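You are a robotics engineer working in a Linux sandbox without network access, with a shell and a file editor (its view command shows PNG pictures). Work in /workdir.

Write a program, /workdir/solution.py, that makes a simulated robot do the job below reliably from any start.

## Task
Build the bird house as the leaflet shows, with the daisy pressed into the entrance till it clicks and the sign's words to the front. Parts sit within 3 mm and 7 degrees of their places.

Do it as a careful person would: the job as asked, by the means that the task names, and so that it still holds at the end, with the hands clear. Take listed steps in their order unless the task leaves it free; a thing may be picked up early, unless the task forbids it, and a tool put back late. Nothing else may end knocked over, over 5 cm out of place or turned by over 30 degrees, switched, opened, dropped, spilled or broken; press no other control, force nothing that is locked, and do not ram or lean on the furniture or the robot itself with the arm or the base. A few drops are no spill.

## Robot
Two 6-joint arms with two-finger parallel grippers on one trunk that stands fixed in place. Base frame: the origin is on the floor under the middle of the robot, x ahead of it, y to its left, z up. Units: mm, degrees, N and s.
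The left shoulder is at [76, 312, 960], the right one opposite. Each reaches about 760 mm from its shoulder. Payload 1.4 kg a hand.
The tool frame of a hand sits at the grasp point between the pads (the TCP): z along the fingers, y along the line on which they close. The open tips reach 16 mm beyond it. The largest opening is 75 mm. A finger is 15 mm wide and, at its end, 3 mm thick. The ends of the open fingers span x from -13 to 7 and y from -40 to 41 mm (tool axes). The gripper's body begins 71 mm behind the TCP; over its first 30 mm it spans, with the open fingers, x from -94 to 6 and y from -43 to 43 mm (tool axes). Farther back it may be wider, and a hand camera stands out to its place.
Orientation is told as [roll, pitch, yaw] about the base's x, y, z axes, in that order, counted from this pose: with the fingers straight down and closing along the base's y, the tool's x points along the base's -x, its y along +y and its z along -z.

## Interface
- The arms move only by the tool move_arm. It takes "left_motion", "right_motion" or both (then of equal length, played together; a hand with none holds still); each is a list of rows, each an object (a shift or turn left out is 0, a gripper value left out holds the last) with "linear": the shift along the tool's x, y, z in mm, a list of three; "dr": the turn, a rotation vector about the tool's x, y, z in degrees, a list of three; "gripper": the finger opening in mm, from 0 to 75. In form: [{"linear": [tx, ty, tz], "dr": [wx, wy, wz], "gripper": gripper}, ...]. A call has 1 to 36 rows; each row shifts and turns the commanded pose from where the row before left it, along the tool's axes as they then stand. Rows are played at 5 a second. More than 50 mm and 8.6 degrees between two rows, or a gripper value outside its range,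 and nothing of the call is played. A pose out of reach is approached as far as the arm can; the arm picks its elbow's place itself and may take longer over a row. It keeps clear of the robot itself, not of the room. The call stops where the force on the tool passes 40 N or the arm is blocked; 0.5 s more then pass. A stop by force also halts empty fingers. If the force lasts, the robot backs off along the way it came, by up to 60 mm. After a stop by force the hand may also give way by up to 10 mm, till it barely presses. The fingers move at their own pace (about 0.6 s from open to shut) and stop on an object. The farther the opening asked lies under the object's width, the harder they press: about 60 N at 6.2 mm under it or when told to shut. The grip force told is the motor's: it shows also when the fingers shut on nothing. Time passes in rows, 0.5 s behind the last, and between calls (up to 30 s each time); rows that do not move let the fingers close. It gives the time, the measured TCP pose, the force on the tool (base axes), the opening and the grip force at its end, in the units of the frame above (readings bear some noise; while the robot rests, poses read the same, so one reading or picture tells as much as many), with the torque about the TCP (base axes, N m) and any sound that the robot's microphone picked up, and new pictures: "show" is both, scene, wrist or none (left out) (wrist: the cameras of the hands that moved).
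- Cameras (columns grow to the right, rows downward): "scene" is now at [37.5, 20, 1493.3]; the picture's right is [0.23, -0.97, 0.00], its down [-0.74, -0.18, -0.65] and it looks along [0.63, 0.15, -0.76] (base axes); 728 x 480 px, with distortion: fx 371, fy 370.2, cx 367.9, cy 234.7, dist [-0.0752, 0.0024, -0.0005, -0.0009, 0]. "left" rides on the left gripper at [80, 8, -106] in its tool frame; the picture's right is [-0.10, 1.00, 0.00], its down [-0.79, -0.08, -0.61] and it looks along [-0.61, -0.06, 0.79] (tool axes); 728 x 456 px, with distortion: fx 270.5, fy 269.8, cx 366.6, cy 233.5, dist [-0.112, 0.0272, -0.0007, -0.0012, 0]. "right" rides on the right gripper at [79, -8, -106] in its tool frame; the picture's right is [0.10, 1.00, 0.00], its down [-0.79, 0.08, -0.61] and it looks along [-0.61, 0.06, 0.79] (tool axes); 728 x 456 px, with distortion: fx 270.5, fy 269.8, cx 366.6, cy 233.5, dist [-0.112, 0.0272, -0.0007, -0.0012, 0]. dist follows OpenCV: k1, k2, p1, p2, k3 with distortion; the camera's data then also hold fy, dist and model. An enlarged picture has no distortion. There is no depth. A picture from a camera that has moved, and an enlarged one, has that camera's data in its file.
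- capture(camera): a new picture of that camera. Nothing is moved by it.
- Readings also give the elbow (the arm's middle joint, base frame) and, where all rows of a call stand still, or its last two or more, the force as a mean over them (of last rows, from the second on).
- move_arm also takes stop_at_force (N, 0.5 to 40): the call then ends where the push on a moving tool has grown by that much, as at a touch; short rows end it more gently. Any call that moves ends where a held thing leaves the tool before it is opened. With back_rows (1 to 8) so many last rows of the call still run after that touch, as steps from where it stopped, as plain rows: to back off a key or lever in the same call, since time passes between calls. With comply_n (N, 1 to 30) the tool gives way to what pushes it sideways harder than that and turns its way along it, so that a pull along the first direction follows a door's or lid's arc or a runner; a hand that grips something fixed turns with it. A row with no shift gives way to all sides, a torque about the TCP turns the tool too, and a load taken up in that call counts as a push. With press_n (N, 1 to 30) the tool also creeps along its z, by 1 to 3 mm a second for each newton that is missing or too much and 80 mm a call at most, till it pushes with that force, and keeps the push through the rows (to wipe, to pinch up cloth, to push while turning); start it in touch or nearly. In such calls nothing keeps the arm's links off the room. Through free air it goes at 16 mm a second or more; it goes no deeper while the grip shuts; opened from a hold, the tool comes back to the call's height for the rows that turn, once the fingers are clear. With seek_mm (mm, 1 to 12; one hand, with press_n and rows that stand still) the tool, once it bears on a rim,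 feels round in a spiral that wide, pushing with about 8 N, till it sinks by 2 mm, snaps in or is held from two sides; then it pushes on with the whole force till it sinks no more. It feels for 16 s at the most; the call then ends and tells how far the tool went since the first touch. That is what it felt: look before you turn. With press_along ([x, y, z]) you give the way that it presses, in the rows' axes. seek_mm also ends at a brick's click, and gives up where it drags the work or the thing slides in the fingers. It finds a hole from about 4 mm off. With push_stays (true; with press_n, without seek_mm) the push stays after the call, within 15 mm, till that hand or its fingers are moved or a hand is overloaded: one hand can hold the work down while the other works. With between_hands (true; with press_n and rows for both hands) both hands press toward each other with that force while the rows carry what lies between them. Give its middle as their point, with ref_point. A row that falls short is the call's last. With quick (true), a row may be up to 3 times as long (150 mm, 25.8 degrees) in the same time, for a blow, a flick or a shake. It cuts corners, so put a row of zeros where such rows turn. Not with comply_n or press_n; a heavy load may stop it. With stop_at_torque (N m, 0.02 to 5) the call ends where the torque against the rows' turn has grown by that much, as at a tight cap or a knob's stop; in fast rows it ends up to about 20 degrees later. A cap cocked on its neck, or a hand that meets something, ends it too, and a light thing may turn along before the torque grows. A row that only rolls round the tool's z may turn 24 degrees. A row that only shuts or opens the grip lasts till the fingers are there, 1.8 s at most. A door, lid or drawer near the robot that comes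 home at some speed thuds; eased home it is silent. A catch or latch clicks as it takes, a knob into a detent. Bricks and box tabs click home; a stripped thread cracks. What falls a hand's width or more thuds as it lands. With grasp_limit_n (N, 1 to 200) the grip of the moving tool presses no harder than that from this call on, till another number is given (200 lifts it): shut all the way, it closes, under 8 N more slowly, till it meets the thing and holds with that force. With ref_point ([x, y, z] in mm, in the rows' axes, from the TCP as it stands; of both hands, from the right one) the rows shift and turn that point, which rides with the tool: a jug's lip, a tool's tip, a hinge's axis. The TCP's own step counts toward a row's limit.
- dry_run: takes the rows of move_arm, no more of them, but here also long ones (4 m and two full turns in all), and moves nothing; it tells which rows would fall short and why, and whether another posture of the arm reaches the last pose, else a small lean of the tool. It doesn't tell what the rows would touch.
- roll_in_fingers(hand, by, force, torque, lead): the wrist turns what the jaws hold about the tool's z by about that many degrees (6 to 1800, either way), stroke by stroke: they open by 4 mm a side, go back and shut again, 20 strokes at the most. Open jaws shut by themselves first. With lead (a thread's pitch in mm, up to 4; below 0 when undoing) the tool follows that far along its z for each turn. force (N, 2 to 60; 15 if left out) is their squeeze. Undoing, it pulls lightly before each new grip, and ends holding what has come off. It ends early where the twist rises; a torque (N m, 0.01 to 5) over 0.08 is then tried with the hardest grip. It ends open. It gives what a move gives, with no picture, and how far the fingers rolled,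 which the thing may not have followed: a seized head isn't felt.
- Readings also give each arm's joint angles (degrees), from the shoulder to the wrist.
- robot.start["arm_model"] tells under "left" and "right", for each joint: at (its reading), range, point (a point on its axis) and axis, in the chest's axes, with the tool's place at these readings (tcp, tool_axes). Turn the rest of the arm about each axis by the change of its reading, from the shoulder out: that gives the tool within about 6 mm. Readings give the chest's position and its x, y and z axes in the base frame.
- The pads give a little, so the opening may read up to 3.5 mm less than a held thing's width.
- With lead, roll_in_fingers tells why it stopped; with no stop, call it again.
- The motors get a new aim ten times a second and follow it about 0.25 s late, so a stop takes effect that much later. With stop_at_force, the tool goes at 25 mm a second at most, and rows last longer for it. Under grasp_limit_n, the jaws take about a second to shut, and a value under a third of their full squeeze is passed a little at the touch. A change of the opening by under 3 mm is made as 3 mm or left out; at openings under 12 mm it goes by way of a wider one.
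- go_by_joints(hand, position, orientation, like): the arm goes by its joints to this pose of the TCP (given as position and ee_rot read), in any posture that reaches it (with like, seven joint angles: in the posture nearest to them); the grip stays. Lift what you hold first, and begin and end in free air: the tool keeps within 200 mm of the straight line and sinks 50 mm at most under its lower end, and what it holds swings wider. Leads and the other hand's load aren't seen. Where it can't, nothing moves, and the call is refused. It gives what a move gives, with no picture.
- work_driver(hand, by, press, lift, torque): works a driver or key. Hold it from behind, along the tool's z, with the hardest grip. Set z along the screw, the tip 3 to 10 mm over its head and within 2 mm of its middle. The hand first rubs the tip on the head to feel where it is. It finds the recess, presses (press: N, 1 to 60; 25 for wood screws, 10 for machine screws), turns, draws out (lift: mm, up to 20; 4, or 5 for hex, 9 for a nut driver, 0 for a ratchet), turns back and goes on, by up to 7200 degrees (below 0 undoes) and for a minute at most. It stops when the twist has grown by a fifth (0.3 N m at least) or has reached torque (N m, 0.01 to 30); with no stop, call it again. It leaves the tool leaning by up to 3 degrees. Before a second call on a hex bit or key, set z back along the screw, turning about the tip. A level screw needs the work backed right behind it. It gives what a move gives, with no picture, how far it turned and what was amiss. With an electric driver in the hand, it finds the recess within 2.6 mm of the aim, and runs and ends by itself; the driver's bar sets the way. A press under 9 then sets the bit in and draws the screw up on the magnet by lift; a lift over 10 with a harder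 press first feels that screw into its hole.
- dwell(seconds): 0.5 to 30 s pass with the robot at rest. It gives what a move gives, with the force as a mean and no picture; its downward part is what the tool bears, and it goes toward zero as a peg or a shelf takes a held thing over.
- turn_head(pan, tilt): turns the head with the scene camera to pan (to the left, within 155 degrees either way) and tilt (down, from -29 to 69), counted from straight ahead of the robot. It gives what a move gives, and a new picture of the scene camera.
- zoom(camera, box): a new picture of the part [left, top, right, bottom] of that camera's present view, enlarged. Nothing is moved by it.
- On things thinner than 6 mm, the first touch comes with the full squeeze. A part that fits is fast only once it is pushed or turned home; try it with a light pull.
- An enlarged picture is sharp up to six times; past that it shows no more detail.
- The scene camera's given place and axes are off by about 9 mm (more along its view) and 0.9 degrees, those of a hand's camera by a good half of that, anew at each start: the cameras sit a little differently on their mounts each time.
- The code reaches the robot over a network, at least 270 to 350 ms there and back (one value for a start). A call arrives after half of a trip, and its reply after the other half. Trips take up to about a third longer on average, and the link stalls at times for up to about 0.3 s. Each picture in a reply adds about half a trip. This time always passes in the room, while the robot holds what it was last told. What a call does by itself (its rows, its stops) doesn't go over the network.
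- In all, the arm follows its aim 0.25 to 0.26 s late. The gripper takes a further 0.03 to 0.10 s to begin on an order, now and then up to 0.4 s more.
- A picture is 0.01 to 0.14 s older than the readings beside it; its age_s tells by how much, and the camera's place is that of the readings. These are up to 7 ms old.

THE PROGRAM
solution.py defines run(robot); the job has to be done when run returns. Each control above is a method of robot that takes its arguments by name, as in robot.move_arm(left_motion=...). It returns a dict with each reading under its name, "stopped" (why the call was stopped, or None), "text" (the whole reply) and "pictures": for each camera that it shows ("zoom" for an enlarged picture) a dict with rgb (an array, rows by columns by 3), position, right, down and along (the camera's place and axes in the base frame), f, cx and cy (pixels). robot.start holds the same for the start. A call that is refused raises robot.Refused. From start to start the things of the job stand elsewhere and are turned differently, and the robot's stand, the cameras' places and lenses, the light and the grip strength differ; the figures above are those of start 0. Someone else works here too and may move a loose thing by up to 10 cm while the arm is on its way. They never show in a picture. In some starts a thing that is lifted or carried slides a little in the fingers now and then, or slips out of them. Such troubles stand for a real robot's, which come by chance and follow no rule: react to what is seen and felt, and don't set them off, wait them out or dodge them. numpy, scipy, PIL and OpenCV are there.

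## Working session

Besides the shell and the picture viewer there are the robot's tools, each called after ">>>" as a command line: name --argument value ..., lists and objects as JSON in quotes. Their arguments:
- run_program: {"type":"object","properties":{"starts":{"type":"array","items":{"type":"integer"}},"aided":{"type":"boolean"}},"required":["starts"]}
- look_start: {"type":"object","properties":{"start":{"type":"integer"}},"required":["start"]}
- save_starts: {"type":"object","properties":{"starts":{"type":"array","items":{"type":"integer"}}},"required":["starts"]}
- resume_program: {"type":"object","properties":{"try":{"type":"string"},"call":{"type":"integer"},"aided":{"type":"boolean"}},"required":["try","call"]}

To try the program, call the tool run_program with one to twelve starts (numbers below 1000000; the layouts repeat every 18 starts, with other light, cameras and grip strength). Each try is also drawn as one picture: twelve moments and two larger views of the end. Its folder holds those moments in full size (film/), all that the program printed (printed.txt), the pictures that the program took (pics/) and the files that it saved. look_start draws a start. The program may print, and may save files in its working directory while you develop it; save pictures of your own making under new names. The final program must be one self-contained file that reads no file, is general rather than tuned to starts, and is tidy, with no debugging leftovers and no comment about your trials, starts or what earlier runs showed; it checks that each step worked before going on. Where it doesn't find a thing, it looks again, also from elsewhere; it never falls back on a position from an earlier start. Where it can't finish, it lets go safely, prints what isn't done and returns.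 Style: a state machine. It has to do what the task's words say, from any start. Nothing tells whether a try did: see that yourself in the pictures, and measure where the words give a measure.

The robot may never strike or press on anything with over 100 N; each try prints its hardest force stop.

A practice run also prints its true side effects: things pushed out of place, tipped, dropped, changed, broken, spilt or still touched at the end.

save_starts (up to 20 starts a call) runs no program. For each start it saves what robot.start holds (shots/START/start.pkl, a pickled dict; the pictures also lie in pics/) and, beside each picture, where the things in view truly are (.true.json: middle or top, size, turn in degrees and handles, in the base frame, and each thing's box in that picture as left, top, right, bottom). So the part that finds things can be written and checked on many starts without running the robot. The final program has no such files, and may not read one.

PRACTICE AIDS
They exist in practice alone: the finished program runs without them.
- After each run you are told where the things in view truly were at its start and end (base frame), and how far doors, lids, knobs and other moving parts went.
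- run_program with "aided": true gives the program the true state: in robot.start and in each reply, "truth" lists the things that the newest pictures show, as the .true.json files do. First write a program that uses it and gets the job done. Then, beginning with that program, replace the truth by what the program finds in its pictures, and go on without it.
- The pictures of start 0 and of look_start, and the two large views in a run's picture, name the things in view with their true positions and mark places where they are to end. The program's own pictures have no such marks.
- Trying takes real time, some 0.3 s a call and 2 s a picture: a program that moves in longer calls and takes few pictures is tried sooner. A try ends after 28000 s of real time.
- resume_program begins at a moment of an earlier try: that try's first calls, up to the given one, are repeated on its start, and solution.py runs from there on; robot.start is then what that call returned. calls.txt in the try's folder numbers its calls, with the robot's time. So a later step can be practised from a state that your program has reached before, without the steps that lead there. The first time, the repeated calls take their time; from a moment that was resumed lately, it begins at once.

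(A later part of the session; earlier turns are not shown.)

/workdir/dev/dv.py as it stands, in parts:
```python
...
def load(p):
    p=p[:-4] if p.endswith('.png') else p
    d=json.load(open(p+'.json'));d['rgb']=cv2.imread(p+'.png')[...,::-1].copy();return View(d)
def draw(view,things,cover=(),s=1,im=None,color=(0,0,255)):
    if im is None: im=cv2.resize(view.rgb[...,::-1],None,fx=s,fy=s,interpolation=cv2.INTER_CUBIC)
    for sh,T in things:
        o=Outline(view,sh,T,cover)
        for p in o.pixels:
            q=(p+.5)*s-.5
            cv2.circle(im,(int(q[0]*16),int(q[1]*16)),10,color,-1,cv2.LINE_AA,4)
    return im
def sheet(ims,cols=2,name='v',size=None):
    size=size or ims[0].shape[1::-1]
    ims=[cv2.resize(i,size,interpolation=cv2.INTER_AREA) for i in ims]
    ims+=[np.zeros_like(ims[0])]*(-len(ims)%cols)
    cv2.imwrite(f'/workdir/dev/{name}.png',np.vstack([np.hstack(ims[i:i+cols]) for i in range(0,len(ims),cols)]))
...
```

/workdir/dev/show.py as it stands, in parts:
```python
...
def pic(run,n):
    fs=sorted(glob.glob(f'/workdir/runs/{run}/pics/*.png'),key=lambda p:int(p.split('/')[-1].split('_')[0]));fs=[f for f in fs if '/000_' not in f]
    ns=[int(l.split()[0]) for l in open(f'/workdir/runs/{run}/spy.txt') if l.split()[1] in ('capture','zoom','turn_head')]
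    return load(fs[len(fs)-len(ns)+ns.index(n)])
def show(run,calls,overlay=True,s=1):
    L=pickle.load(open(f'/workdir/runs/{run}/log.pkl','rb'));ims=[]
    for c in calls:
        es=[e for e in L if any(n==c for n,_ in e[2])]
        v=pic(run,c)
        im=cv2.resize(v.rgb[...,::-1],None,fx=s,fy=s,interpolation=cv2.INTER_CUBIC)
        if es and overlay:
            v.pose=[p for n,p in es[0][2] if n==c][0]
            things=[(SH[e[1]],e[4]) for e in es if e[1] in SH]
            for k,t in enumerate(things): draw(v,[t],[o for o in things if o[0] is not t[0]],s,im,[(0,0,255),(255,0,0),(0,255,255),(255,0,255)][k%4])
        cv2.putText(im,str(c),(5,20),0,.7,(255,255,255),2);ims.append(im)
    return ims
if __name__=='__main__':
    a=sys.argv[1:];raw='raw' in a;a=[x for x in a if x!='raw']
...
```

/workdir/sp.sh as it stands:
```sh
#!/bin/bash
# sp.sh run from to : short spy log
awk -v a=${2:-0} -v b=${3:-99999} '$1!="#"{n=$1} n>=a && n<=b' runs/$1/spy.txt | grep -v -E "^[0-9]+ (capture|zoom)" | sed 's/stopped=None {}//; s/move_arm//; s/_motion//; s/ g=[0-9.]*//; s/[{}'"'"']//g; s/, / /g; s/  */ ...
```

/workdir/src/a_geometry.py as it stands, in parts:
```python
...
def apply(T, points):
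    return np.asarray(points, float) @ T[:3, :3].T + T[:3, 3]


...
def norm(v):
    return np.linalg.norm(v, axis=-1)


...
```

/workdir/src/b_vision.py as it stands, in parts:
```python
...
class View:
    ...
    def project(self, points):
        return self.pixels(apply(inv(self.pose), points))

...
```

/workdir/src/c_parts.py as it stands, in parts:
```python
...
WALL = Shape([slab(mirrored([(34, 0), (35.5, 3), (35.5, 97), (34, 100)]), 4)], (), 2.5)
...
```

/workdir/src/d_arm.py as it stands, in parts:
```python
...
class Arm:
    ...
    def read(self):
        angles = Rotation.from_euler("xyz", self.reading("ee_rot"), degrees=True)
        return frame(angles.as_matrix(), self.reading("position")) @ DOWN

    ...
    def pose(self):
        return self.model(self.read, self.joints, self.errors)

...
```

```bash
cd /workdir && cat dev/ins.py; python dev/ins.py 029_start11 029_start12 029_start21 029_start25 029_start4 029_start5 | cut -c1-260
```

```text
# per insertion: attempts, final height, seat
import sys,re
for run in sys.argv[1:]:
    print('==',run);n=0;cur=None
    for l in open(f'runs/{run}/spy.txt'):
        if not l.startswith('#'): n=int(l.split()[0]);continue
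        t=l[1:].split()
        if t[0]=='insert':
            if cur: print(cur)
            cur=f'{n} '+' '.join(t[1:])+':'
        elif cur is None: continue
        elif t[0]=='mouth': cur+=' m'
        elif t[0]=='lead':
            v=[float(x) for x in re.findall(r'-?\d+\.\d*',l)];cur+=f'({v[1]:.1f},{v[2]:.1f},{v[3]:.1f})' if v[0]>-3 else f'>{v[3]:.1f}'
        elif t[0]=='rub':
            v=[float(x) for x in re.findall(r'-?\d+\.\d*',l)];cur+=f'R({v[1]:.1f},{v[2]:.1f},{v[3]:.1f})'
        elif t[0]=='felt': cur+=' F'+t[1].split(',')[2][:-1]+('s' if abs(float(t[1].split(',')[0][1:]))>.2 else '')
        elif t[0]=='push_home': cur+=' H'+re.findall(r'-?\d+\.\d*',l)[2]
        elif t[0]=='seat': cur+=' S'+re.sub(r'np.|array|\s+',' ',l[8:]).replace('  ',' ')
        elif t[0]=='Setback:': cur+=' !!'+' '.join(t[1:])+f'@{n}'
    print(cur)
== 029_start11
70 post 2 L20/40: m m m(0.1,-0.2,-4.4)>-6.6 H0.3 S ( True_, ([-0.2, 0.2, -0.3, -0.2, -0.1, 0.3]))  !!the right arm was stopped on its way.@120 !!the right arm was stopped on its way.@121 !!the right arm was stopped on its way.@122 !!the right arm was stopped o
166 post 0 L20/40: !!the post has slid in the fingers.@171 m
183 post 0 L20/0.0: m m(1.6,-0.2,-0.4)R(3.3,-2.2,-0.2) F-0.4 m F-0.4(1.2,0.4,-0.1)R(3.8,-0.9,-0.3) F-0.4s !!the post has slid in the fingers.@203 m
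214 post None L20/0.0: m m(0.6,0.6,-2.3)>-6.0 H-0.1 S ( True_, ([ 0.2, -0. , -0.1, 0. , 0.3, -0.6])) 
== 029_start12
66 post 3 L20/20: m m(-0.7,-1.5,-1.4)>-1.5R(0.3,0.0,-4.8) H-0.7 S ( True_, ([-0.3, 0.2, -0.8, 0.2, 0.2, 0.5]))  m
199 post 0 L20/20: m m(-0.1,-0.9,-0.3)R(2.8,-3.2,0.6) F-0.3 m F-0.2 F-0.2 m F-0.1(0.4,0.5,-4.0)>-6.6 H0.5 S ( True_, ([ 0.1, -0.3, -0.1, 0.1, -0.5, 0.1]))  m
245 post 1 L20/20: m m m(-0.4,0.1,-0.3)R(0.2,-0.3,-7.2) H0.1 S ( True_, ([ 0.1, 0.2, -0.3, 0. , -0. , -0.4]))  m
289 post 2 L20/20: m m(0.6,1.5,-0.9)>-3.3 H0.1 S ( True_, ([-0.1, 0. , -0.6, -0.1, 0.1, -0.1]))  m
329 side wall 4 L4/20: m m(-0.9,-0.2,-3.2)>-7.1 H2.7 S ( True_, ([ 0.2, -0.2, 0.3, 0.1, -0.2, -0.1]))  m
374 side wall 5 L4/30: m m m(7.5,-3.7,4.0)R(10.8,-6.6,3.8) F4.0 m F3.7(1.4,-1.2,0.7)R(5.2,-3.3,-0.0) F4.5s m F4.6 F4.6 m F4.7(2.0,-2.1,-0.5)R(6.6,-4.6,-0.2) F4.2 m F3.9(4.3,-3.5,0.7)R(6.2,-3.9,0.4) F4.4s m F4.7 F4.7 m F4.6(1.4,-0.5,-0.4)R(8.8,-4.9,-0.2) F4.2 m
468 plain gable 6 L71/30: m m(0.5,0.2,-3.9)>-7.3 H1. S ( True_, ([ 0. , 0.2, -0.4, 0.3, 0.3, -0.3]))  m
513 entrance gable 7 L4/30: m m(0.4,-0.1,-3.0)>-5.3 H1.7 S ( True_, ([-0.2, 0.1, 0.3, -0. , -0.5, -0.2]))  m
570 daisy 8 R30/-20: m m(-1.5,0.5,-2.4)>-5.4 S ( True_, ([ 0.9, 0.2, 0.2, -0.4, -0.4, 0.3]))  m
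615 sign 9 R6/10: m m(-1.5,2.0,1.6)R(-2.4,1.6,-0.5) F1.6 m F1.9(0.3,1.0,-0.9)>-2.0R(-2.0,2.3,-0.8) F1.9s m F2.5s(-0.2,0.2,-2.3)>-5.1 H-0.6 S ( True_, ([-0.1, 0.4, -0.4, -0.1, 0.2, -0.7]))  !!the left arm was stopped on its way.@672 !!the left arm was stopped o
691 fence 10 R64/-20: m m(-0.6,-0.3,-1.5)>-1.8R(-0.1,0.0,-4.6) H0.7 S ( True_, ([-0.3, -0.7, -0.4, -0.9, -0.3, 0. ]))  m
726 fence 11 R5/40: m m(0.4,0.8,-1.1)>-4.9 H0.5 S ( True_, ([ 0.1, -0.2, 0.1, -0.1, 0.1, 0.2]))  !!the roof has slid in the fingers.@761 m
770 roof 12 R14/0.0: m m(0.1,0.1,-2.5)>-3.8 H4.7 S ( True_, ([ 1.1, -2.5, -0.2, 0.3, 0.1, 0.2]))  m
804 bird 13 R14/30: m m m(0.2,-0.6,-3.3)>-4.8 H1.6 S ( True_, ([-0.7, 2.1, 0.4, -1.4, 0.3, -0.3])) 
== 029_start21
69 post 3 L20/20: m m(0.5,-0.3,-3.1)>-7.1 H-0.3 S ( True_, ([-0.3, 0.3, -0.5, 0.2, 0. , 0.2]))  m
155 post 0 R20/40: m m(1.2,-0.9,1.1)R(3.5,0.4,0.9) F1.1 m F0.0 F0.0 m F0.1(0.0,0.6,-0.6)R(-0.2,0.5,-6.8) H0.5 S ( True_, ([ 0.7, 0.4, 0.2, 0.1, -0.9, 0.1]))  m
203 post 1 L20/30: m m(0.9,0.1,-0.7)>-3.4 H0.2 S ( True_, ([ 0.1, -0.4, -0.7, -0.1, 0.5, -1.9]))  m
240 post 2 L20/20: m m(0.1,-0.9,-2.3)>-4.2 H-0.4 S ( True_, ([-0. , -0. , -0.5, 0.1, 0.3, -0.2]))  m
274 side wall 4 L4/30: m(0.6,0.4,-2.4)>-3.9 H6.3 S ( True_, ([ 0.1, 0.1, 0.1, -0.1, 0.2, -0.2]))  m
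309 side wall 5 L4/30: !!the plate or board is not where it was.@313 m
325 side wall 5 L4/0.0: m m(7.5,-3.6,2.3)R(10.4,-4.2,1.8) F2.3 m F2.4 F2.4 !!the plate or board is not where it was.@343 m
354 side wall 5 L4/0.0: m m m(3.2,-0.6,0.4)R(8.1,-4.2,0.3) F0.4 !!the plate or board is not where it was.@372 m
382 side wall None L4/0.0: m m(-0.6,0.3,-2.7)>-5.2 H1.1 S ( True_, ([-0.1, 0.3, -0.1, -0. , -0.3, 0.4]))  m
418 side wall 5 L4/20: m m(-0.6,-0.4,-3.3)>-5.8 H0.4 S ( True_, ([-0. , 0.1, 0. , -0.2, -0.1, -0.9]))  !!the plate or board is not where it was.@465 m
474 plain gable 6 L71/0.0: !!the plate or board is not where it was.@478 !!the plate or board is not where it was.@489 m
497 plain gable None L71/0.0: m m(1.3,-0.5,-0.3)R(0.8,-1.9,-0.3) F-0.3 m F-0.3(-0.7,-0.1,-2.0)>-5.4 H0.6 S ( False_, ([-0.3, 0.3, 0.3, 2.3, -0.2, -0.1]))  S ( False_, ([-0.3, 0.4, 0.2, 2.4, -0.2, 0.1]))  m
542 plain gable 6 L71/40: m m m(-0.4,-2.3,2.3)R(-1.9,-4.6,1.5) F2.3 m F2.3(-0.2,-0.8,0.2)R(-2.2,-4.2,-0.5) F2.4 m F5.5 F5.5 m F5.5(-2.4,0.0,0.5)R(-1.3,-2.9,-0.5) F5.5 !!the plate or board is not where it was.@577 m
588 plain gable 6 L71/0.0: m m(-1.9,-3.2,2.3)R(-4.5,-4.9,1.7) F2.3 m F2.4(-1.1,-1.8,-0.0)R(-2.6,-3.0,-0.5) F2.4 m F1.8(0.0,0.2,-4.3)>-7.2 H-0.2 S ( False_, ([-0.9, 0. , 0.3, -0.8, -1.1, 0.5]))  S False  !!the plain gable is not to be seen in its place.@633 m
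651 plain gable 6 L4/-40: m m(0.5,-1.1,-2.6)>-4.3 H8.4 S False  S False  !!the plain gable is not to be seen in its place.@685
== 029_start25
67 post 3 L20/30: m m(0.1,-0.7,-1.7)>-4.0 H-0. S ( True_, ([-0. , -0.3, -0.5, 0.1, 0. , 0.2]))  m
129 post 0 L20/40: m m m(0.1,-0.3,-1.2)>-3.5 H0.6 S ( True_, ([-0.3, -0.2, -0.1, 0.1, -0.2, 0.4]))  m
171 post 1 L20/30: m m m(0.9,0.7,0.3)R(3.4,-1.0,-0.1) F0.3 m F-0.2(1.3,0.9,-0.2)R(3.4,-0.5,-0.6) F-0.2 m F0.4s(-0.5,-0.2,-2.3)>-3.8 H0.1 S ( True_, ([-0.2, 0.1, -0. , -0.1, -0.1, -0.8]))  m
221 post 2 L20/30: m m(0.2,0.5,-0.3)R(0.7,0.2,-7.9) H0.5 S ( True_, ([ 0.3, 0.3, -0.2, 0. , -0.1, -0.6]))  m
258 side wall 4 L4/40: m m(0.9,-0.8,-0.5)R(3.7,-2.3,1.3) F-0.5 m F-0.3(1.4,-1.2,2.2)R(3.5,-3.5,1.4) F1.9s m F1.8s F1.8s m F1.9s F1.9s m F0.9s(2.2,-2.5,-1.1)>-0.4R(4.0,-4.4,-0.5) F0.4 m F0.5 F0.5 m F0.9(1.5,-2.0,-0.8)>-0.3R(-0.0,0.9,-6.9) H-0.9 S ( True_, ([-0.
342 side wall 5 L4/30: m m(-0.7,0.4,-3.3)>-6.6 H0.8 S ( True_, ([-0. , 0.2, 0. , -0.3, 0. , -0. ]))  m
389 plain gable 6 L71/40: m m(-1.1,-2.6,0.9)R(-2.2,-5.0,1.1) F0.9 m F0.7(-0.4,-1.7,-0.2)R(-1.8,-4.2,0.4) F0.7 m F0.9 F0.9 m F0.6(-0.5,-0.3,-1.6)>-3.4 H0.3 S ( True_, ([-0.1, 0.5, 0.1, 0.4, 0. , -0.8]))  m
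453 entrance gable 7 L71/40: m m(0.7,-0.4,-1.9)>-5.4 H0.8 S ( True_, ([-0.5, -0.8, 0.1, 0.3, -0.2, -0.3]))  m
509 daisy 8 R30/-20: m m(-0.8,-0.4,-3.1)>-5.9 S False  S False  !!the daisy is not to be seen in its place.@537 !!the entrance gable is not where it was.@576 !!the daisy has slid in the fingers.@607 m
624 daisy None R30/0.0: m S ( True_, ([-0.2, -0.3, 0.5, -3.9, 0.4, 0. ]))  !!the post is not where it was.@684 !!the post has slid in the fingers.@707
== 029_start4
66 post 3 L20/20: m m(0.6,-0.2,-1.9)>-4.4 H0.5 S ( True_, ([ 0. , 0.4, -0.4, -0.1, -0.1, -0.2]))  m
125 post 0 L20/30: m m(1.0,-0.8,-0.2)R(0.2,-0.7,-9.4) H-0.4 S ( True_, ([-0.2, -0.3, -0.5, 0.1, 0.4, 0.2]))  m
166 post 1 L20/20: m m(0.9,-0.3,-2.8)>-4.8 H-0.5 S ( True_, ([ 0.1, -0.1, -0.3, -0.1, 0.2, 0.3]))  m
204 post 2 L20/30: m m(0.1,-0.9,-1.3)>-2.3R(-0.4,-0.8,-6.5) H-0.1 S ( True_, ([ 0.1, -0.1, -0.2, 0.1, 0.2, -0.5]))  m
243 side wall 4 L4/30: m(0.1,-0.3,-3.1)>-5.3 H4.3 S ( True_, ([-0. , -0. , 0.2, 0. , -0.8, -0.1]))  m
285 side wall 5 L4/30: m m m(7.0,-3.5,5.9)R(9.6,-3.7,5.5) F5.9 m F6.3 F6.3 m F6.7(-0.5,0.5,-5.3)>-7.8 H1.6 S ( True_, ([-0.1, 0.1, 0.1, -0.5, -0.8, -0.6]))  m
342 plain gable 6 L71/40: m(-0.3,0.3,-1.0)>-5.1 H2.4 S ( True_, ([ 0.3, -0. , 0.1, 0.2, 0.1, -0.7]))  m
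387 entrance gable 7 L4/30: m(-0.7,0.2,-0.4)R(0.0,2.5,-0.4) F-0.4 m F-0.5(-0.7,0.2,0.0)R(-0.1,-1.3,-2.3) F-0.4s m F0.3 F0.3 m F0.2(0.4,2.0,-0.4)R(1.1,3.8,0.2) F0.2 m F0.0(-0.1,-0.4,-3.3)>-5.5 H1.5 S ( True_, ([-0.2, 0.1, 0.3, 0. , -0.7, -0.5]))  m
463 daisy 8 R30/-20: m m(-0.2,0.2,-2.2)>-4.9 S ( True_, ([-0.4, -0.5, -0. , -1.1, 0.5, 0.6]))  m
510 sign 9 R6/20: m m(0.7,-0.3,-4.0)>-6.2 H0.7 S ( True_, ([-0. , 0.1, -0.2, 0.1, 0.2, 0.1]))  m
550 fence 10 R64/-25: m m(0.5,-0.6,-2.0)>-5.3 H-0.5 S ( True_, ([ 0.4, 0.1, -0.1, -0.5, -0.2, 0. ]))  m
586 fence 11 R5/40: m m(0.1,0.4,-2.7)>-6.1 H0.2 S ( True_, ([-0.3, 0. , 0. , 0.9, 0. , -0. ]))  m
621 roof 12 R14/30: m m m m(0.6,0.1,-2.9)>-6.5 H8.7 S ( True_, ([-0.9, -1.3, 1.4, -1.5, -0. , -0.4]))  m
668 bird 13 R53/40: m m(-0.1,-0.4,-3.2)>-5.2 H1.1 S ( True_, ([1. , 1.1, 2. , 0.8, 0.5, 0.7]))  m
707 bird 13 L53/30: m m(-0.4,0.4,0.2)R(0.3,-0.2,-0.4) F0.2 m F0.5(0.3,0.6,1.0)R(1.3,1.0,-0.3) F1.5 m F1.3(0.9,0.9,1.6)R(-0.0,2.2,-1.6) F1.3 m F2.0(-1.2,0.4,-2.8)>-6.3 H-1.2 S ( False_, ([ 0.3, 1.8, 2.6, -3.5, 0.4, -0.7]))  S ( False_, ([ 0.5, 2.1, 2.1, -5.2, 0
771 bird 13 L53/40: m m(0.9,0.7,1.1)R(2.1,2.1,-0.4) F1.1 m F1.6 F1.6 m F1.8(-0.3,-0.1,-1.5)>-2.7R(0.1,-1.8,-2.6) F1.8 m F1.7(0.8,1.0,-1.2)>-1.2R(1.2,1.4,-1.5) F0.5 m F0.4 F0.4 m F0.4(0.0,-0.4,-1.8)>-4.1 H0. S ( False_, ([ 0.6, 1.6, 2.5, -2.5, 0.7, -0.7]))  S (
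842 bird 13 L53/50: m m(-0.5,0.8,-0.9)>-4.4 H-0.3 S ( False_, ([0.8, 0.9, 2.8, 1.1, 0.2, 0.4]))  S ( False_, ([ 0.7, 2. , 2.2, -1.9, 0.8, -0.2]))  !!the bird does not sit right.@865 m
882 bird 13 L53/60: m m(1.7,1.1,0.6)R(2.0,2.1,0.1) F0.6 m F0.6(1.6,0.9,-0.4)R(1.6,1.6,-0.2) F0.6 m F0.6(-0.5,0.9,-0.9)>-2.7R(0.1,-0.3,-4.0) F0.2 m F0.2(0.1,-0.1,-2.7)>-5.7 H0.2 S ( False_, ([ 0.2, 0.7, 2.6, -3.6, 0.7, 3. ]))  S ( False_, ([ 0.4, 1.2, 2.4, -1.5
942 bird 13 L53/40: m m(0.2,0.4,-1.6)>-3.9 H0.4 S False  S ( False_, ([ 0.9, 2.5, 2.1, -1.4, 0.7, -0.4]))  !!the bird does not sit right.@965 m
986 bird 13 L53/50: m m(1.1,3.3,2.1)R(0.4,-0.1,-4.7) H1.5 S False  S ( False_, ([ 0.2, 1.1, 3.2, -1.2, -0.5, -0.4]))  !!the bird does not sit right.@1008
== 029_start5
66 post 3 L20/20: m m(-1.0,-0.0,-0.3)R(-0.5,1.1,-0.5) F-0.3 m F-0.2(1.2,-0.5,-1.6)>-2.6R(0.5,-0.3,-7.1) H0.8 S ( True_, ([-0.1, 0. , -0.7, -0.1, 0.3, -0.2]))  m
133 post 0 L20/30: m m(0.4,0.1,-4.3)>-5.7 H1.1 S ( True_, ([-0.1, -0. , -0.2, 0.1, -0.3, 0.3]))  m
168 post 1 L20/30: m(0.3,-0.6,-2.3)>-3.6 H0.2 S ( True_, ([-0. , 0.3, -0.2, -0. , 0.4, -0.9]))  m
199 post 2 L20/30: m m(-1.0,1.3,-0.8)>-0.9R(-0.3,-0.5,-8.1) H-0.5 S ( True_, ([ 0.1, 0.1, 0.1, -0. , -0.1, -1. ]))  m
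234 side wall 4 L4/30: m(3.7,-3.1,1.3)R(5.1,-3.9,1.0) F1.3 m F1.3(4.8,-2.4,0.2)R(6.9,-4.5,0.3) F1.5s m F1.4s F1.4s m F1.4s(-0.5,-0.7,-2.9)>-5.2 H-0. S ( True_, ([-0.1, 0.2, 0.2, -0.2, -0.8, 0.3]))  m
293 side wall 5 L4/30: m m(0.4,-0.6,-2.3)>-4.8 H1.4 S ( True_, ([-0.1, 0.1, 0.2, -0.5, -0.9, 0.1]))  m
336 plain gable 6 L71/30: m m(0.3,0.1,-1.3)>-5.6 H2.2 S ( True_, ([ 0.5, 0.7, -0.1, 0.2, 0.2, -0.8]))  m
385 entrance gable 7 L71/30: m(-1.9,0.3,-2.8)>-4.0 H2.7 S ( True_, ([-0.3, -0.7, 0.3, 0.2, 0. , -0.6]))  m
442 daisy 8 R30/-10: m m(1.0,-0.8,-0.4)R(0.2,-0.3,-5.4) S ( True_, ([ 0.1, 0.2, 0.1, -0.8, 0.2, -0. ]))  m
489 sign 9 R48/50: m(-1.7,1.4,0.6)R(-2.6,4.2,0.7) F0.6 m F0.5 F0.5 m F0.5 F0.5 m F0.4(-1.5,1.0,-0.1)R(-2.7,2.9,-0.2) F0.4 m F0.5(-0.6,0.1,-1.3)>-5.2 H-0.2 S ( True_, ([ 0.6, 0.6, -0. , -0.5, 0.3, 0.3]))  m
542 fence 10 L64/40: m m(0.0,0.1,-3.9)>-7.5 H-0.4 S ( True_, ([-0.2, -0.5, 0. , -1.2, -0.1, 0.2]))  m
575 fence 11 R5/40: m m(0.4,0.4,-0.6)>-0.7R(-0.3,-0.0,-5.4) H1. S ( True_, ([-0. , 0.2, 0.3, 0.1, 0. , 0. ]))  m
611 roof 12 R14/40: m m(-0.4,1.0,-2.5)>-6.1 H1. S ( True_, ([ 0.4, -0.1, -0.3, 0.1, 0. , 0.4]))  m
649 bird 13 R53/40: m m(-0.4,0.6,-2.3)>-6.0 H-0. S ( True_, ([-0.3, 0.4, -0.4, 0.9, -0.2, 0.4])) 
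```

```bash
cd /workdir && ./sp.sh 029_start4 272 312 150; awk '$1>=275 && $1<=308' runs/029_start4/vision.txt | cut -c1-170; python dev/show.py 029_start4 277 278 292 293
```

```text
# choose side wall None
# pick side wall 5 L4/30
275 left: 25 t=529.6 p=[377.0 358.9 884.5] r=[-1.7 -31.4 91.0] f=[3.8 -1.5 1.4] gap=18.2 
278 left: 6 t=533.0 p=[378.8 373.9 859.3] r=[-2.3 -31.9 91.2] f=[0.7 0.0 0.0] gap=18.2 
279 left: 5 t=535.0 p=[378.8 385.1 845.5] r=[-1.9 -32.1 91.0] f=[-0.9 0.0 1.9] gap=18.2 
280 left: 1 t=536.0 p=[379.1 384.0 844.8] r=[-1.7 -31.8 90.4] f=[0.3 -0.1 0.6] gap=18.2 
281 left: 1 t=537.3 p=[379.2 383.7 844.0] r=[-1.6 -31.8 90.4] f=[-1.3 0.0 1.3] gap=3.0 
282 left: 6 t=539.4 p=[377.3 383.4 874.5] r=[-0.7 -31.7 89.9] f=[0.3 0.1 -1.7] gap=3.0 
# steady side wall 5 L4/30
# carry side wall 5 L4/30
283 left: 23 t=545.1 p=[454.9 67.1 996.8] r=[-0.7 -30.2 1.7] f=[-1.8 1.6 -0.9] gap=3.0 
# mouth [[-4.2 0.9 44.0] [-4.3 1.6 43.4]] rot [0.3 0.5 0.6] lag [-3.5 -1.2 -0.1]
# insert side wall 5 L4/30
286 left: 5 t=548.3 p=[461.5 64.6 976.0] r=[-1.2 -31.0 1.6] f=[5.3 -3.6 1.9] gap=3.0 
287 left: 4 t=550.0 p=[460.3 64.7 964.4] r=[-0.9 -30.8 1.3] f=[2.1 -1.2 0.4] gap=3.0 
# mouth [[1.7 -1.5 11.1] [1.7 -1.7 11.2]] rot [ 0.2 -0.1 -0.2] lag [-2.1 0.4 0.1]
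290 left: 2 t=552.7 p=[459.5 66.0 964.0] r=[-1.0 -30.4 1.4] f=[2.9 -1.7 -0.7] gap=3.0 
291 left: 4 t=554.4 p=[458.8 66.8 954.1] r=[-1.0 -30.3 1.4] f=[1.5 -1.6 0.6] gap=3.0 
# mouth [[-2.7 0.0 -0.2] [-2.7 -0.2 -0.8]] rot [ 0.1 0.5 -0.2] lag [-3.4 0.2 -2.1]
294 left: 4 t=557.6 p=[460.2 66.9 968.4] r=[-1.3 -30.6 1.6] f=[3.2 -3.1 1.0] gap=3.0 
295 left: 4 t=559.3 p=[460.9 66.4 959.8] r=[-1.7 -31.1 1.8] f=[1.2 -1.6 1.3] gap=3.0 
# mouth [[1.8 -1.4 6.2] [1.8 -1.5 6.7]] rot [-0.5 -0.4 -0.1] lag [-2.4 0.8 -0.8]
298 left: 4 t=562.4 p=[464.4 64.4 959.2] r=[-2.0 -32.2 2.3] f=[1.8 -1.1 1.8] gap=3.0 
# lead -2.6 -> [ 7. -3.5 5.9 -0.6 -1.5 0.2]
299 left: 20 t=567.3 p=[466.1 64.0 958.8] r=[-2.0 -32.8 2.5] f=[2.0 -1.2 3.7] gap=3.0 
# rub -5.5 -> [ 9.6 -3.7 5.5 -0.6 -2.1 0.4]
# felt [0.0,-0.0,5.9]
300 left: 6 t=569.4 p=[460.5 67.9 972.8] r=[-0.9 -31.0 2.0] f=[2.6 -1.9 0.2] gap=3.0 
301 left: 4 t=571.1 p=[459.8 67.8 964.0] r=[-0.8 -30.9 1.8] f=[0.3 0.1 0.4] gap=3.0 
# mouth [[1.6 1.2 10.9] [1.6 1.9 11.2]] rot [ 0.3 -0.3 0.5] lag [-1.7 0.2 0.3]
# felt [0.0,0.0,6.3]
# felt [0.0,0.0,6.3]
304 left: 4 t=574.3 p=[458.1 65.8 971.7] r=[-1.1 -30.4 1.4] f=[-0.4 -0.5 -0.4] gap=3.0 
305 left: 4 t=576.0 p=[458.8 65.6 964.1] r=[-1.2 -30.5 1.5] f=[0.4 0.4 0.7] gap=3.0 
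# mouth [[-0.3 -0.9 11.7] [-0.3 -1.1 11.4]] rot [-0.1 0.2 -0.2] lag [-0.9 1.5 1.3]
# felt [0.0,0.0,6.7]
308 left: 4 t=579.1 p=[458.7 66.8 953.9] r=[-1.0 -30.5 1.4] f=[1.1 -0.9 -0.1] gap=3.0 
# lead -2.6 -> [-0.5 0.5 -5.3 0.1 0.2 -0.2]
309 left: 2 t=580.4 p=[458.7 66.5 951.4] r=[-1.1 -30.6 1.4] f=[1.1 -0.3 0.4] gap=3.0 
# lead -5.5 -> [-0.3 0. -7.8 0. 0.2 -0.2]
310 left: 2 t=581.7 p=[459.1 67.2 943.9] r=[-1.2 -30.7 1.5] f=[-3.0 1.0 -0.5] gap=3.0 
311 left: 6 t=583.8 p=[458.5 66.8 932.4] r=[-1.2 -30.8 1.4] f=[-0.8 0.8 -0.1] gap=3.0 
312 left: 5 t=585.6 p=[458.1 66.1 920.3] r=[-1.2 -30.7 1.3] f=[1.3 -0.3 0.5] gap=3.0 
276 left sup=0.85 n=171 d=[-2.17 -0.34 -0.4  -0.26  0.14  0.11] at=[398.7 324.2 755.6] yaw=-92.2 up=1.00
277 side wall sup=0.95 n=37 d=[ 0.21  0.09  0.34 -0.16 -0.27 -0.27] at=[380.6 389.1 756.1] yaw=87.5 up=1.00
277 side wall sup=0.83 n=37 d=[ 0.1   0.42  0.37  0.05 -0.24  0.05] at=[380.3 389.  756.2] yaw=87.8 up=1.00
285 side wall sup=0.81 n=49 d=[-0.01  0.02  0.04  0.02  0.02  0.03] at=[461.9  74.8 909.2] yaw=-1.5 up=1.00
285 side wall sup=0.82 n=49 d=[-0.22  0.01 -0.22  0.01  0.    0.02] at=[461.6  74.8 909. ] yaw=-1.5 up=1.00
285 plate sup=0.95 n=30 d=[-0.31  1.3  -0.02  0.01  0.01  0.06] at=[443.6  32.3 766. ] yaw=-91.8 up=1.00
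285 post sup=0.82 n=106 d=[-0.09 -0.05 -0.1   0.32 -0.5   0.3 ] at=[424.8  75.3 765.5] yaw=-1.8 up=1.00
285 post sup=0.89 n=133 d=[-0.07 -0.01 -0.11  0.15 -0.45  0.25] at=[508.9  72.1 765.6] yaw=-1.2 up=1.00
289 side wall sup=0.86 n=49 d=[-0.03  0.03  0.1   0.04  0.06  0.03] at=[467.7  72.2 876.9] yaw=-2.1 up=1.00
289 side wall sup=0.85 n=49 d=[-0.32  0.03 -0.22  0.03  0.05  0.03] at=[467.4  72.2 876.6] yaw=-2.1 up=1.00
289 plate sup=0.97 n=28 d=[-0.26  0.52  0.3  -0.05 -0.03  0.12] at=[443.6  32.5 766.3] yaw=-91.7 up=1.00
289 post sup=0.83 n=120 d=[-0.07 -0.02 -0.11 -0.05 -0.1   0.05] at=[424.8  75.4 765.6] yaw=-1.6 up=1.00
289 post sup=0.84 n=147 d=[ 0.    0.05 -0.01 -0.12  0.02  0.06] at=[508.9  72.4 765.8] yaw=-1.1 up=1.00
293 side wall sup=0.83 n=50 d=[-0.04 -0.   -0.08 -0.01  0.01  0.04] at=[465.4  74.1 866.5] yaw=-2.0 up=1.00
293 side wall sup=0.87 n=50 d=[-1.43  0.12 -1.21  0.08  0.13  0.06] at=[464.   74.3 865.3] yaw=-2.0 up=1.00
293 plate sup=0.98 n=26 d=[-0.44 -0.33 -0.03  0.01  0.02  0.09] at=[443.3  32.9 766.3] yaw=-91.6 up=1.00
293 post sup=0.80 n=129 d=[-0.02 -0.03 -0.05 -0.06  0.22 -0.08] at=[424.4  75.8 765.6] yaw=-1.6 up=1.00
293 post sup=0.84 n=144 d=[ 0.12  0.07  0.14  0.04  0.89 -0.04] at=[508.6  73.1 765.9] yaw=-1.0 up=1.00
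297 side wall sup=0.85 n=49 d=[-0.02  0.08  0.12  0.03  0.06  0.05] at=[468.8  73.  872.4] yaw=-2.0 up=1.00
297 side wall sup=0.86 n=49 d=[0.03 0.07 0.25 0.03 0.1  0.05] at=[468.9  73.  872.5] yaw=-2.0 up=1.00
297 plate sup=0.92 n=28 d=[-0.17  0.46  0.12 -0.01 -0.01  0.01] at=[443.8  33.1 766.4] yaw=-91.6 up=1.00
297 post sup=0.81 n=121 d=[-0.05 -0.   -0.09 -0.03 -0.07  0.11] at=[424.8  76.  765.6] yaw=-1.5 up=1.00
297 post sup=0.82 n=149 d=[-0.03  0.03 -0.01 -0.02 -0.04  0.36] at=[509.   73.3 766. ] yaw=-0.6 up=1.00
303 side wall sup=0.81 n=50 d=[ 0.1   0.06  0.03  0.05 -0.04  0.02] at=[467.4  75.5 876.5] yaw=-1.5 up=1.00
303 side wall sup=0.82 n=50 d=[ 0.16  0.06 -0.08  0.05 -0.13  0.02] at=[467.5  75.5 876.3] yaw=-1.5 up=1.00
303 plate sup=0.93 n=28 d=[ 0.4  -0.85 -0.31 -0.05 -0.   -0.08] at=[442.9  32.7 766.1] yaw=-91.7 up=1.00
303 post sup=0.82 n=120 d=[-0.01  0.02 -0.04  0.03  0.09 -0.11] at=[424.   75.6 765.3] yaw=-1.7 up=1.00
303 post sup=0.82 n=144 d=[-0.08 -0.07 -0.14  0.09 -0.71 -0.47] at=[508.1  72.7 765.5] yaw=-1.2 up=1.00
307 side wall sup=0.84 n=49 d=[-0.05  0.04  0.28  0.05  0.16  0.02] at=[465.8  72.7 876.8] yaw=-2.0 up=1.00
307 side wall sup=0.85 n=49 d=[0.01 0.04 0.4  0.05 0.2  0.03] at=[465.8  72.7 876.9] yaw=-2.0 up=1.00
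307 plate sup=0.97 n=28 d=[ 0.28  0.43 -0.07 -0.01  0.03  0.01] at=[443.3  32.4 766. ] yaw=-91.7 up=1.00
307 post sup=0.80 n=123 d=[-0.05 -0.02 -0.08  0.04 -0.04  0.04] at=[424.3  75.3 765.1] yaw=-1.6 up=1.00
307 post sup=0.86 n=147 d=[-0.   -0.04 -0.04 -0.08 -0.06 -0.26] at=[508.5  72.4 765.4] yaw=-1.4 up=1.00Traceback (most recent call last):
  File "/workdir/dev/show.py", line 22, in <module>
    ims=show(a[0],[int(x) for x in a[1:]],not raw);sheet(ims,2 if len(ims)>1 else 1,size=(728,456))
  File "/workdir/dev/show.py", line 12, in show
    v=pic(run,c)
  File "/workdir/dev/show.py", line 7, in pic
    return load(fs[len(fs)-len(ns)+ns.index(n)])
                                   ~~~~~~~~^^^
ValueError: 278 is not in list
```

```bash
cd /workdir && python dev/show.py 029_start4 277 296 297 307
```

```text
(no output)
```

View /workdir/dev/v.png

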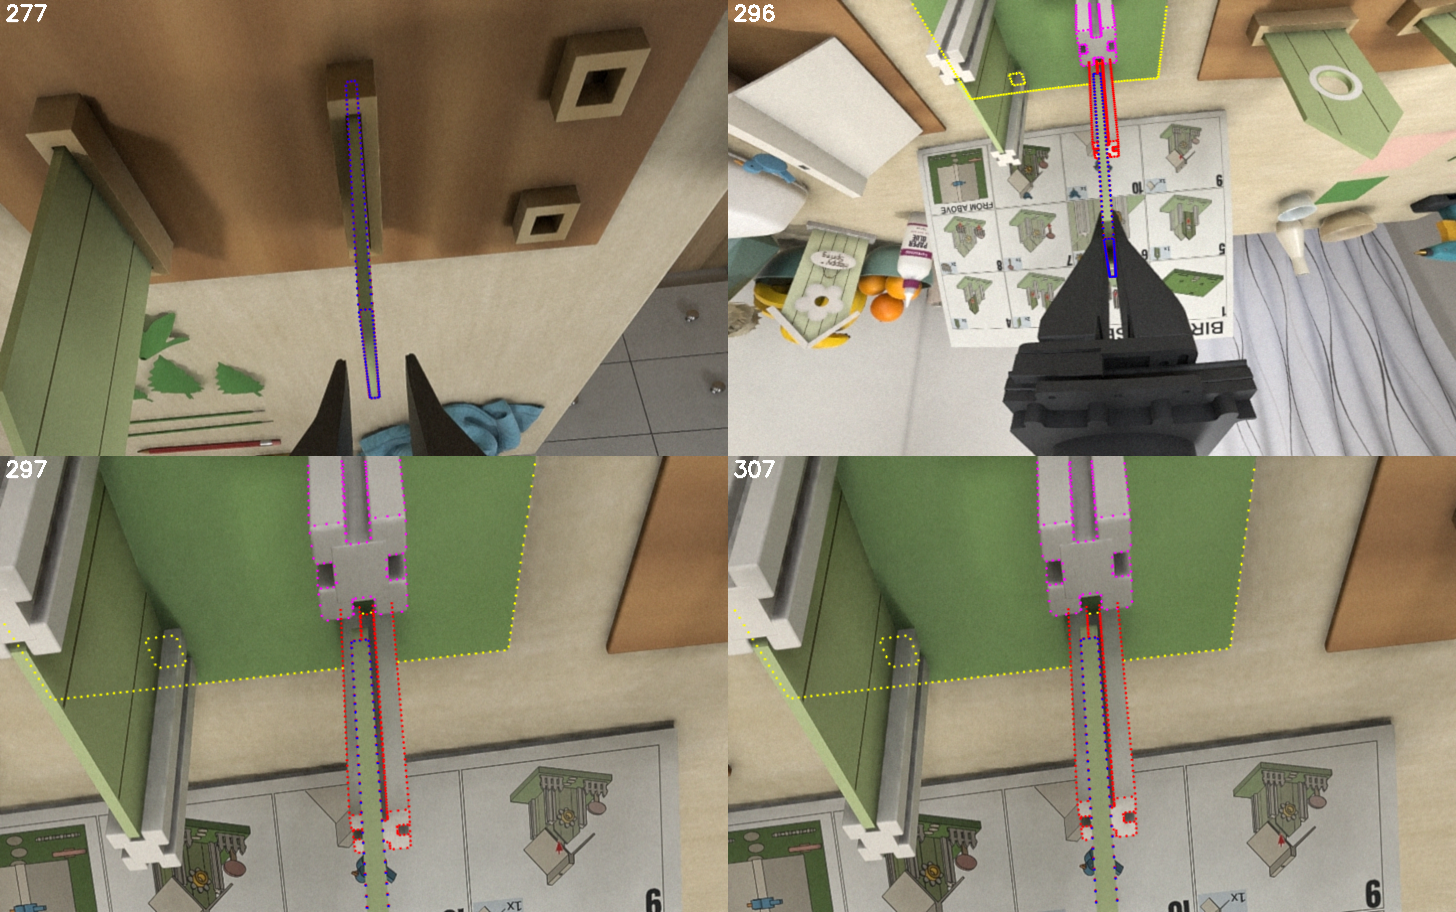

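```bash
cd /workdir && cat > dev/t35.py <<'P'
exec(open('/workdir/dev/show.py').read().split("if __name__")[0])
ims=[]
for run,c in [('029_start4',285),('029_start4',297),('029_start4',243),('029_start21',313),('029_start21',274),('029_start5',234),('029_start5',293),('029_start25',258),('029_start25',342),('029_start12',374)]:
    L=pickle.load(open(f'/workdir/runs/{run}/log.pkl','rb'))
    e=[e for e in L if e[0]==c and e[1]=='side wall'][0]
    v=pic(run,c);v.pose=[p for n,p in e[2] if n==c][0]
    T=e[4];ends=apply(T,[(34,0,0),(-34,0,0)]);near=ends[norm(ends-v.pose[:3,3]).argmin()]
    u=v.project(near[None])[0].astype(int)
    for ov in (0,1):
        im=cv2.resize(v.rgb[...,::-1],None,fx=4,fy=4,interpolation=cv2.INTER_CUBIC)
        if ov: draw(v,[(WALL,T)],(),4,im)
        im=cv2.copyMakeBorder(im,300,300,300,300,0)[u[1]*4+300-200:u[1]*4+300+200,u[0]*4+300-75:u[0]*4+300+75].copy()
        cv2.putText(im,f'{run[9:]}:{c}',(5,20),0,.6,(255,255,255),2);ims.append(im)
sheet(ims,10)
P
python dev/t35.py
```

```text
(no output)
```

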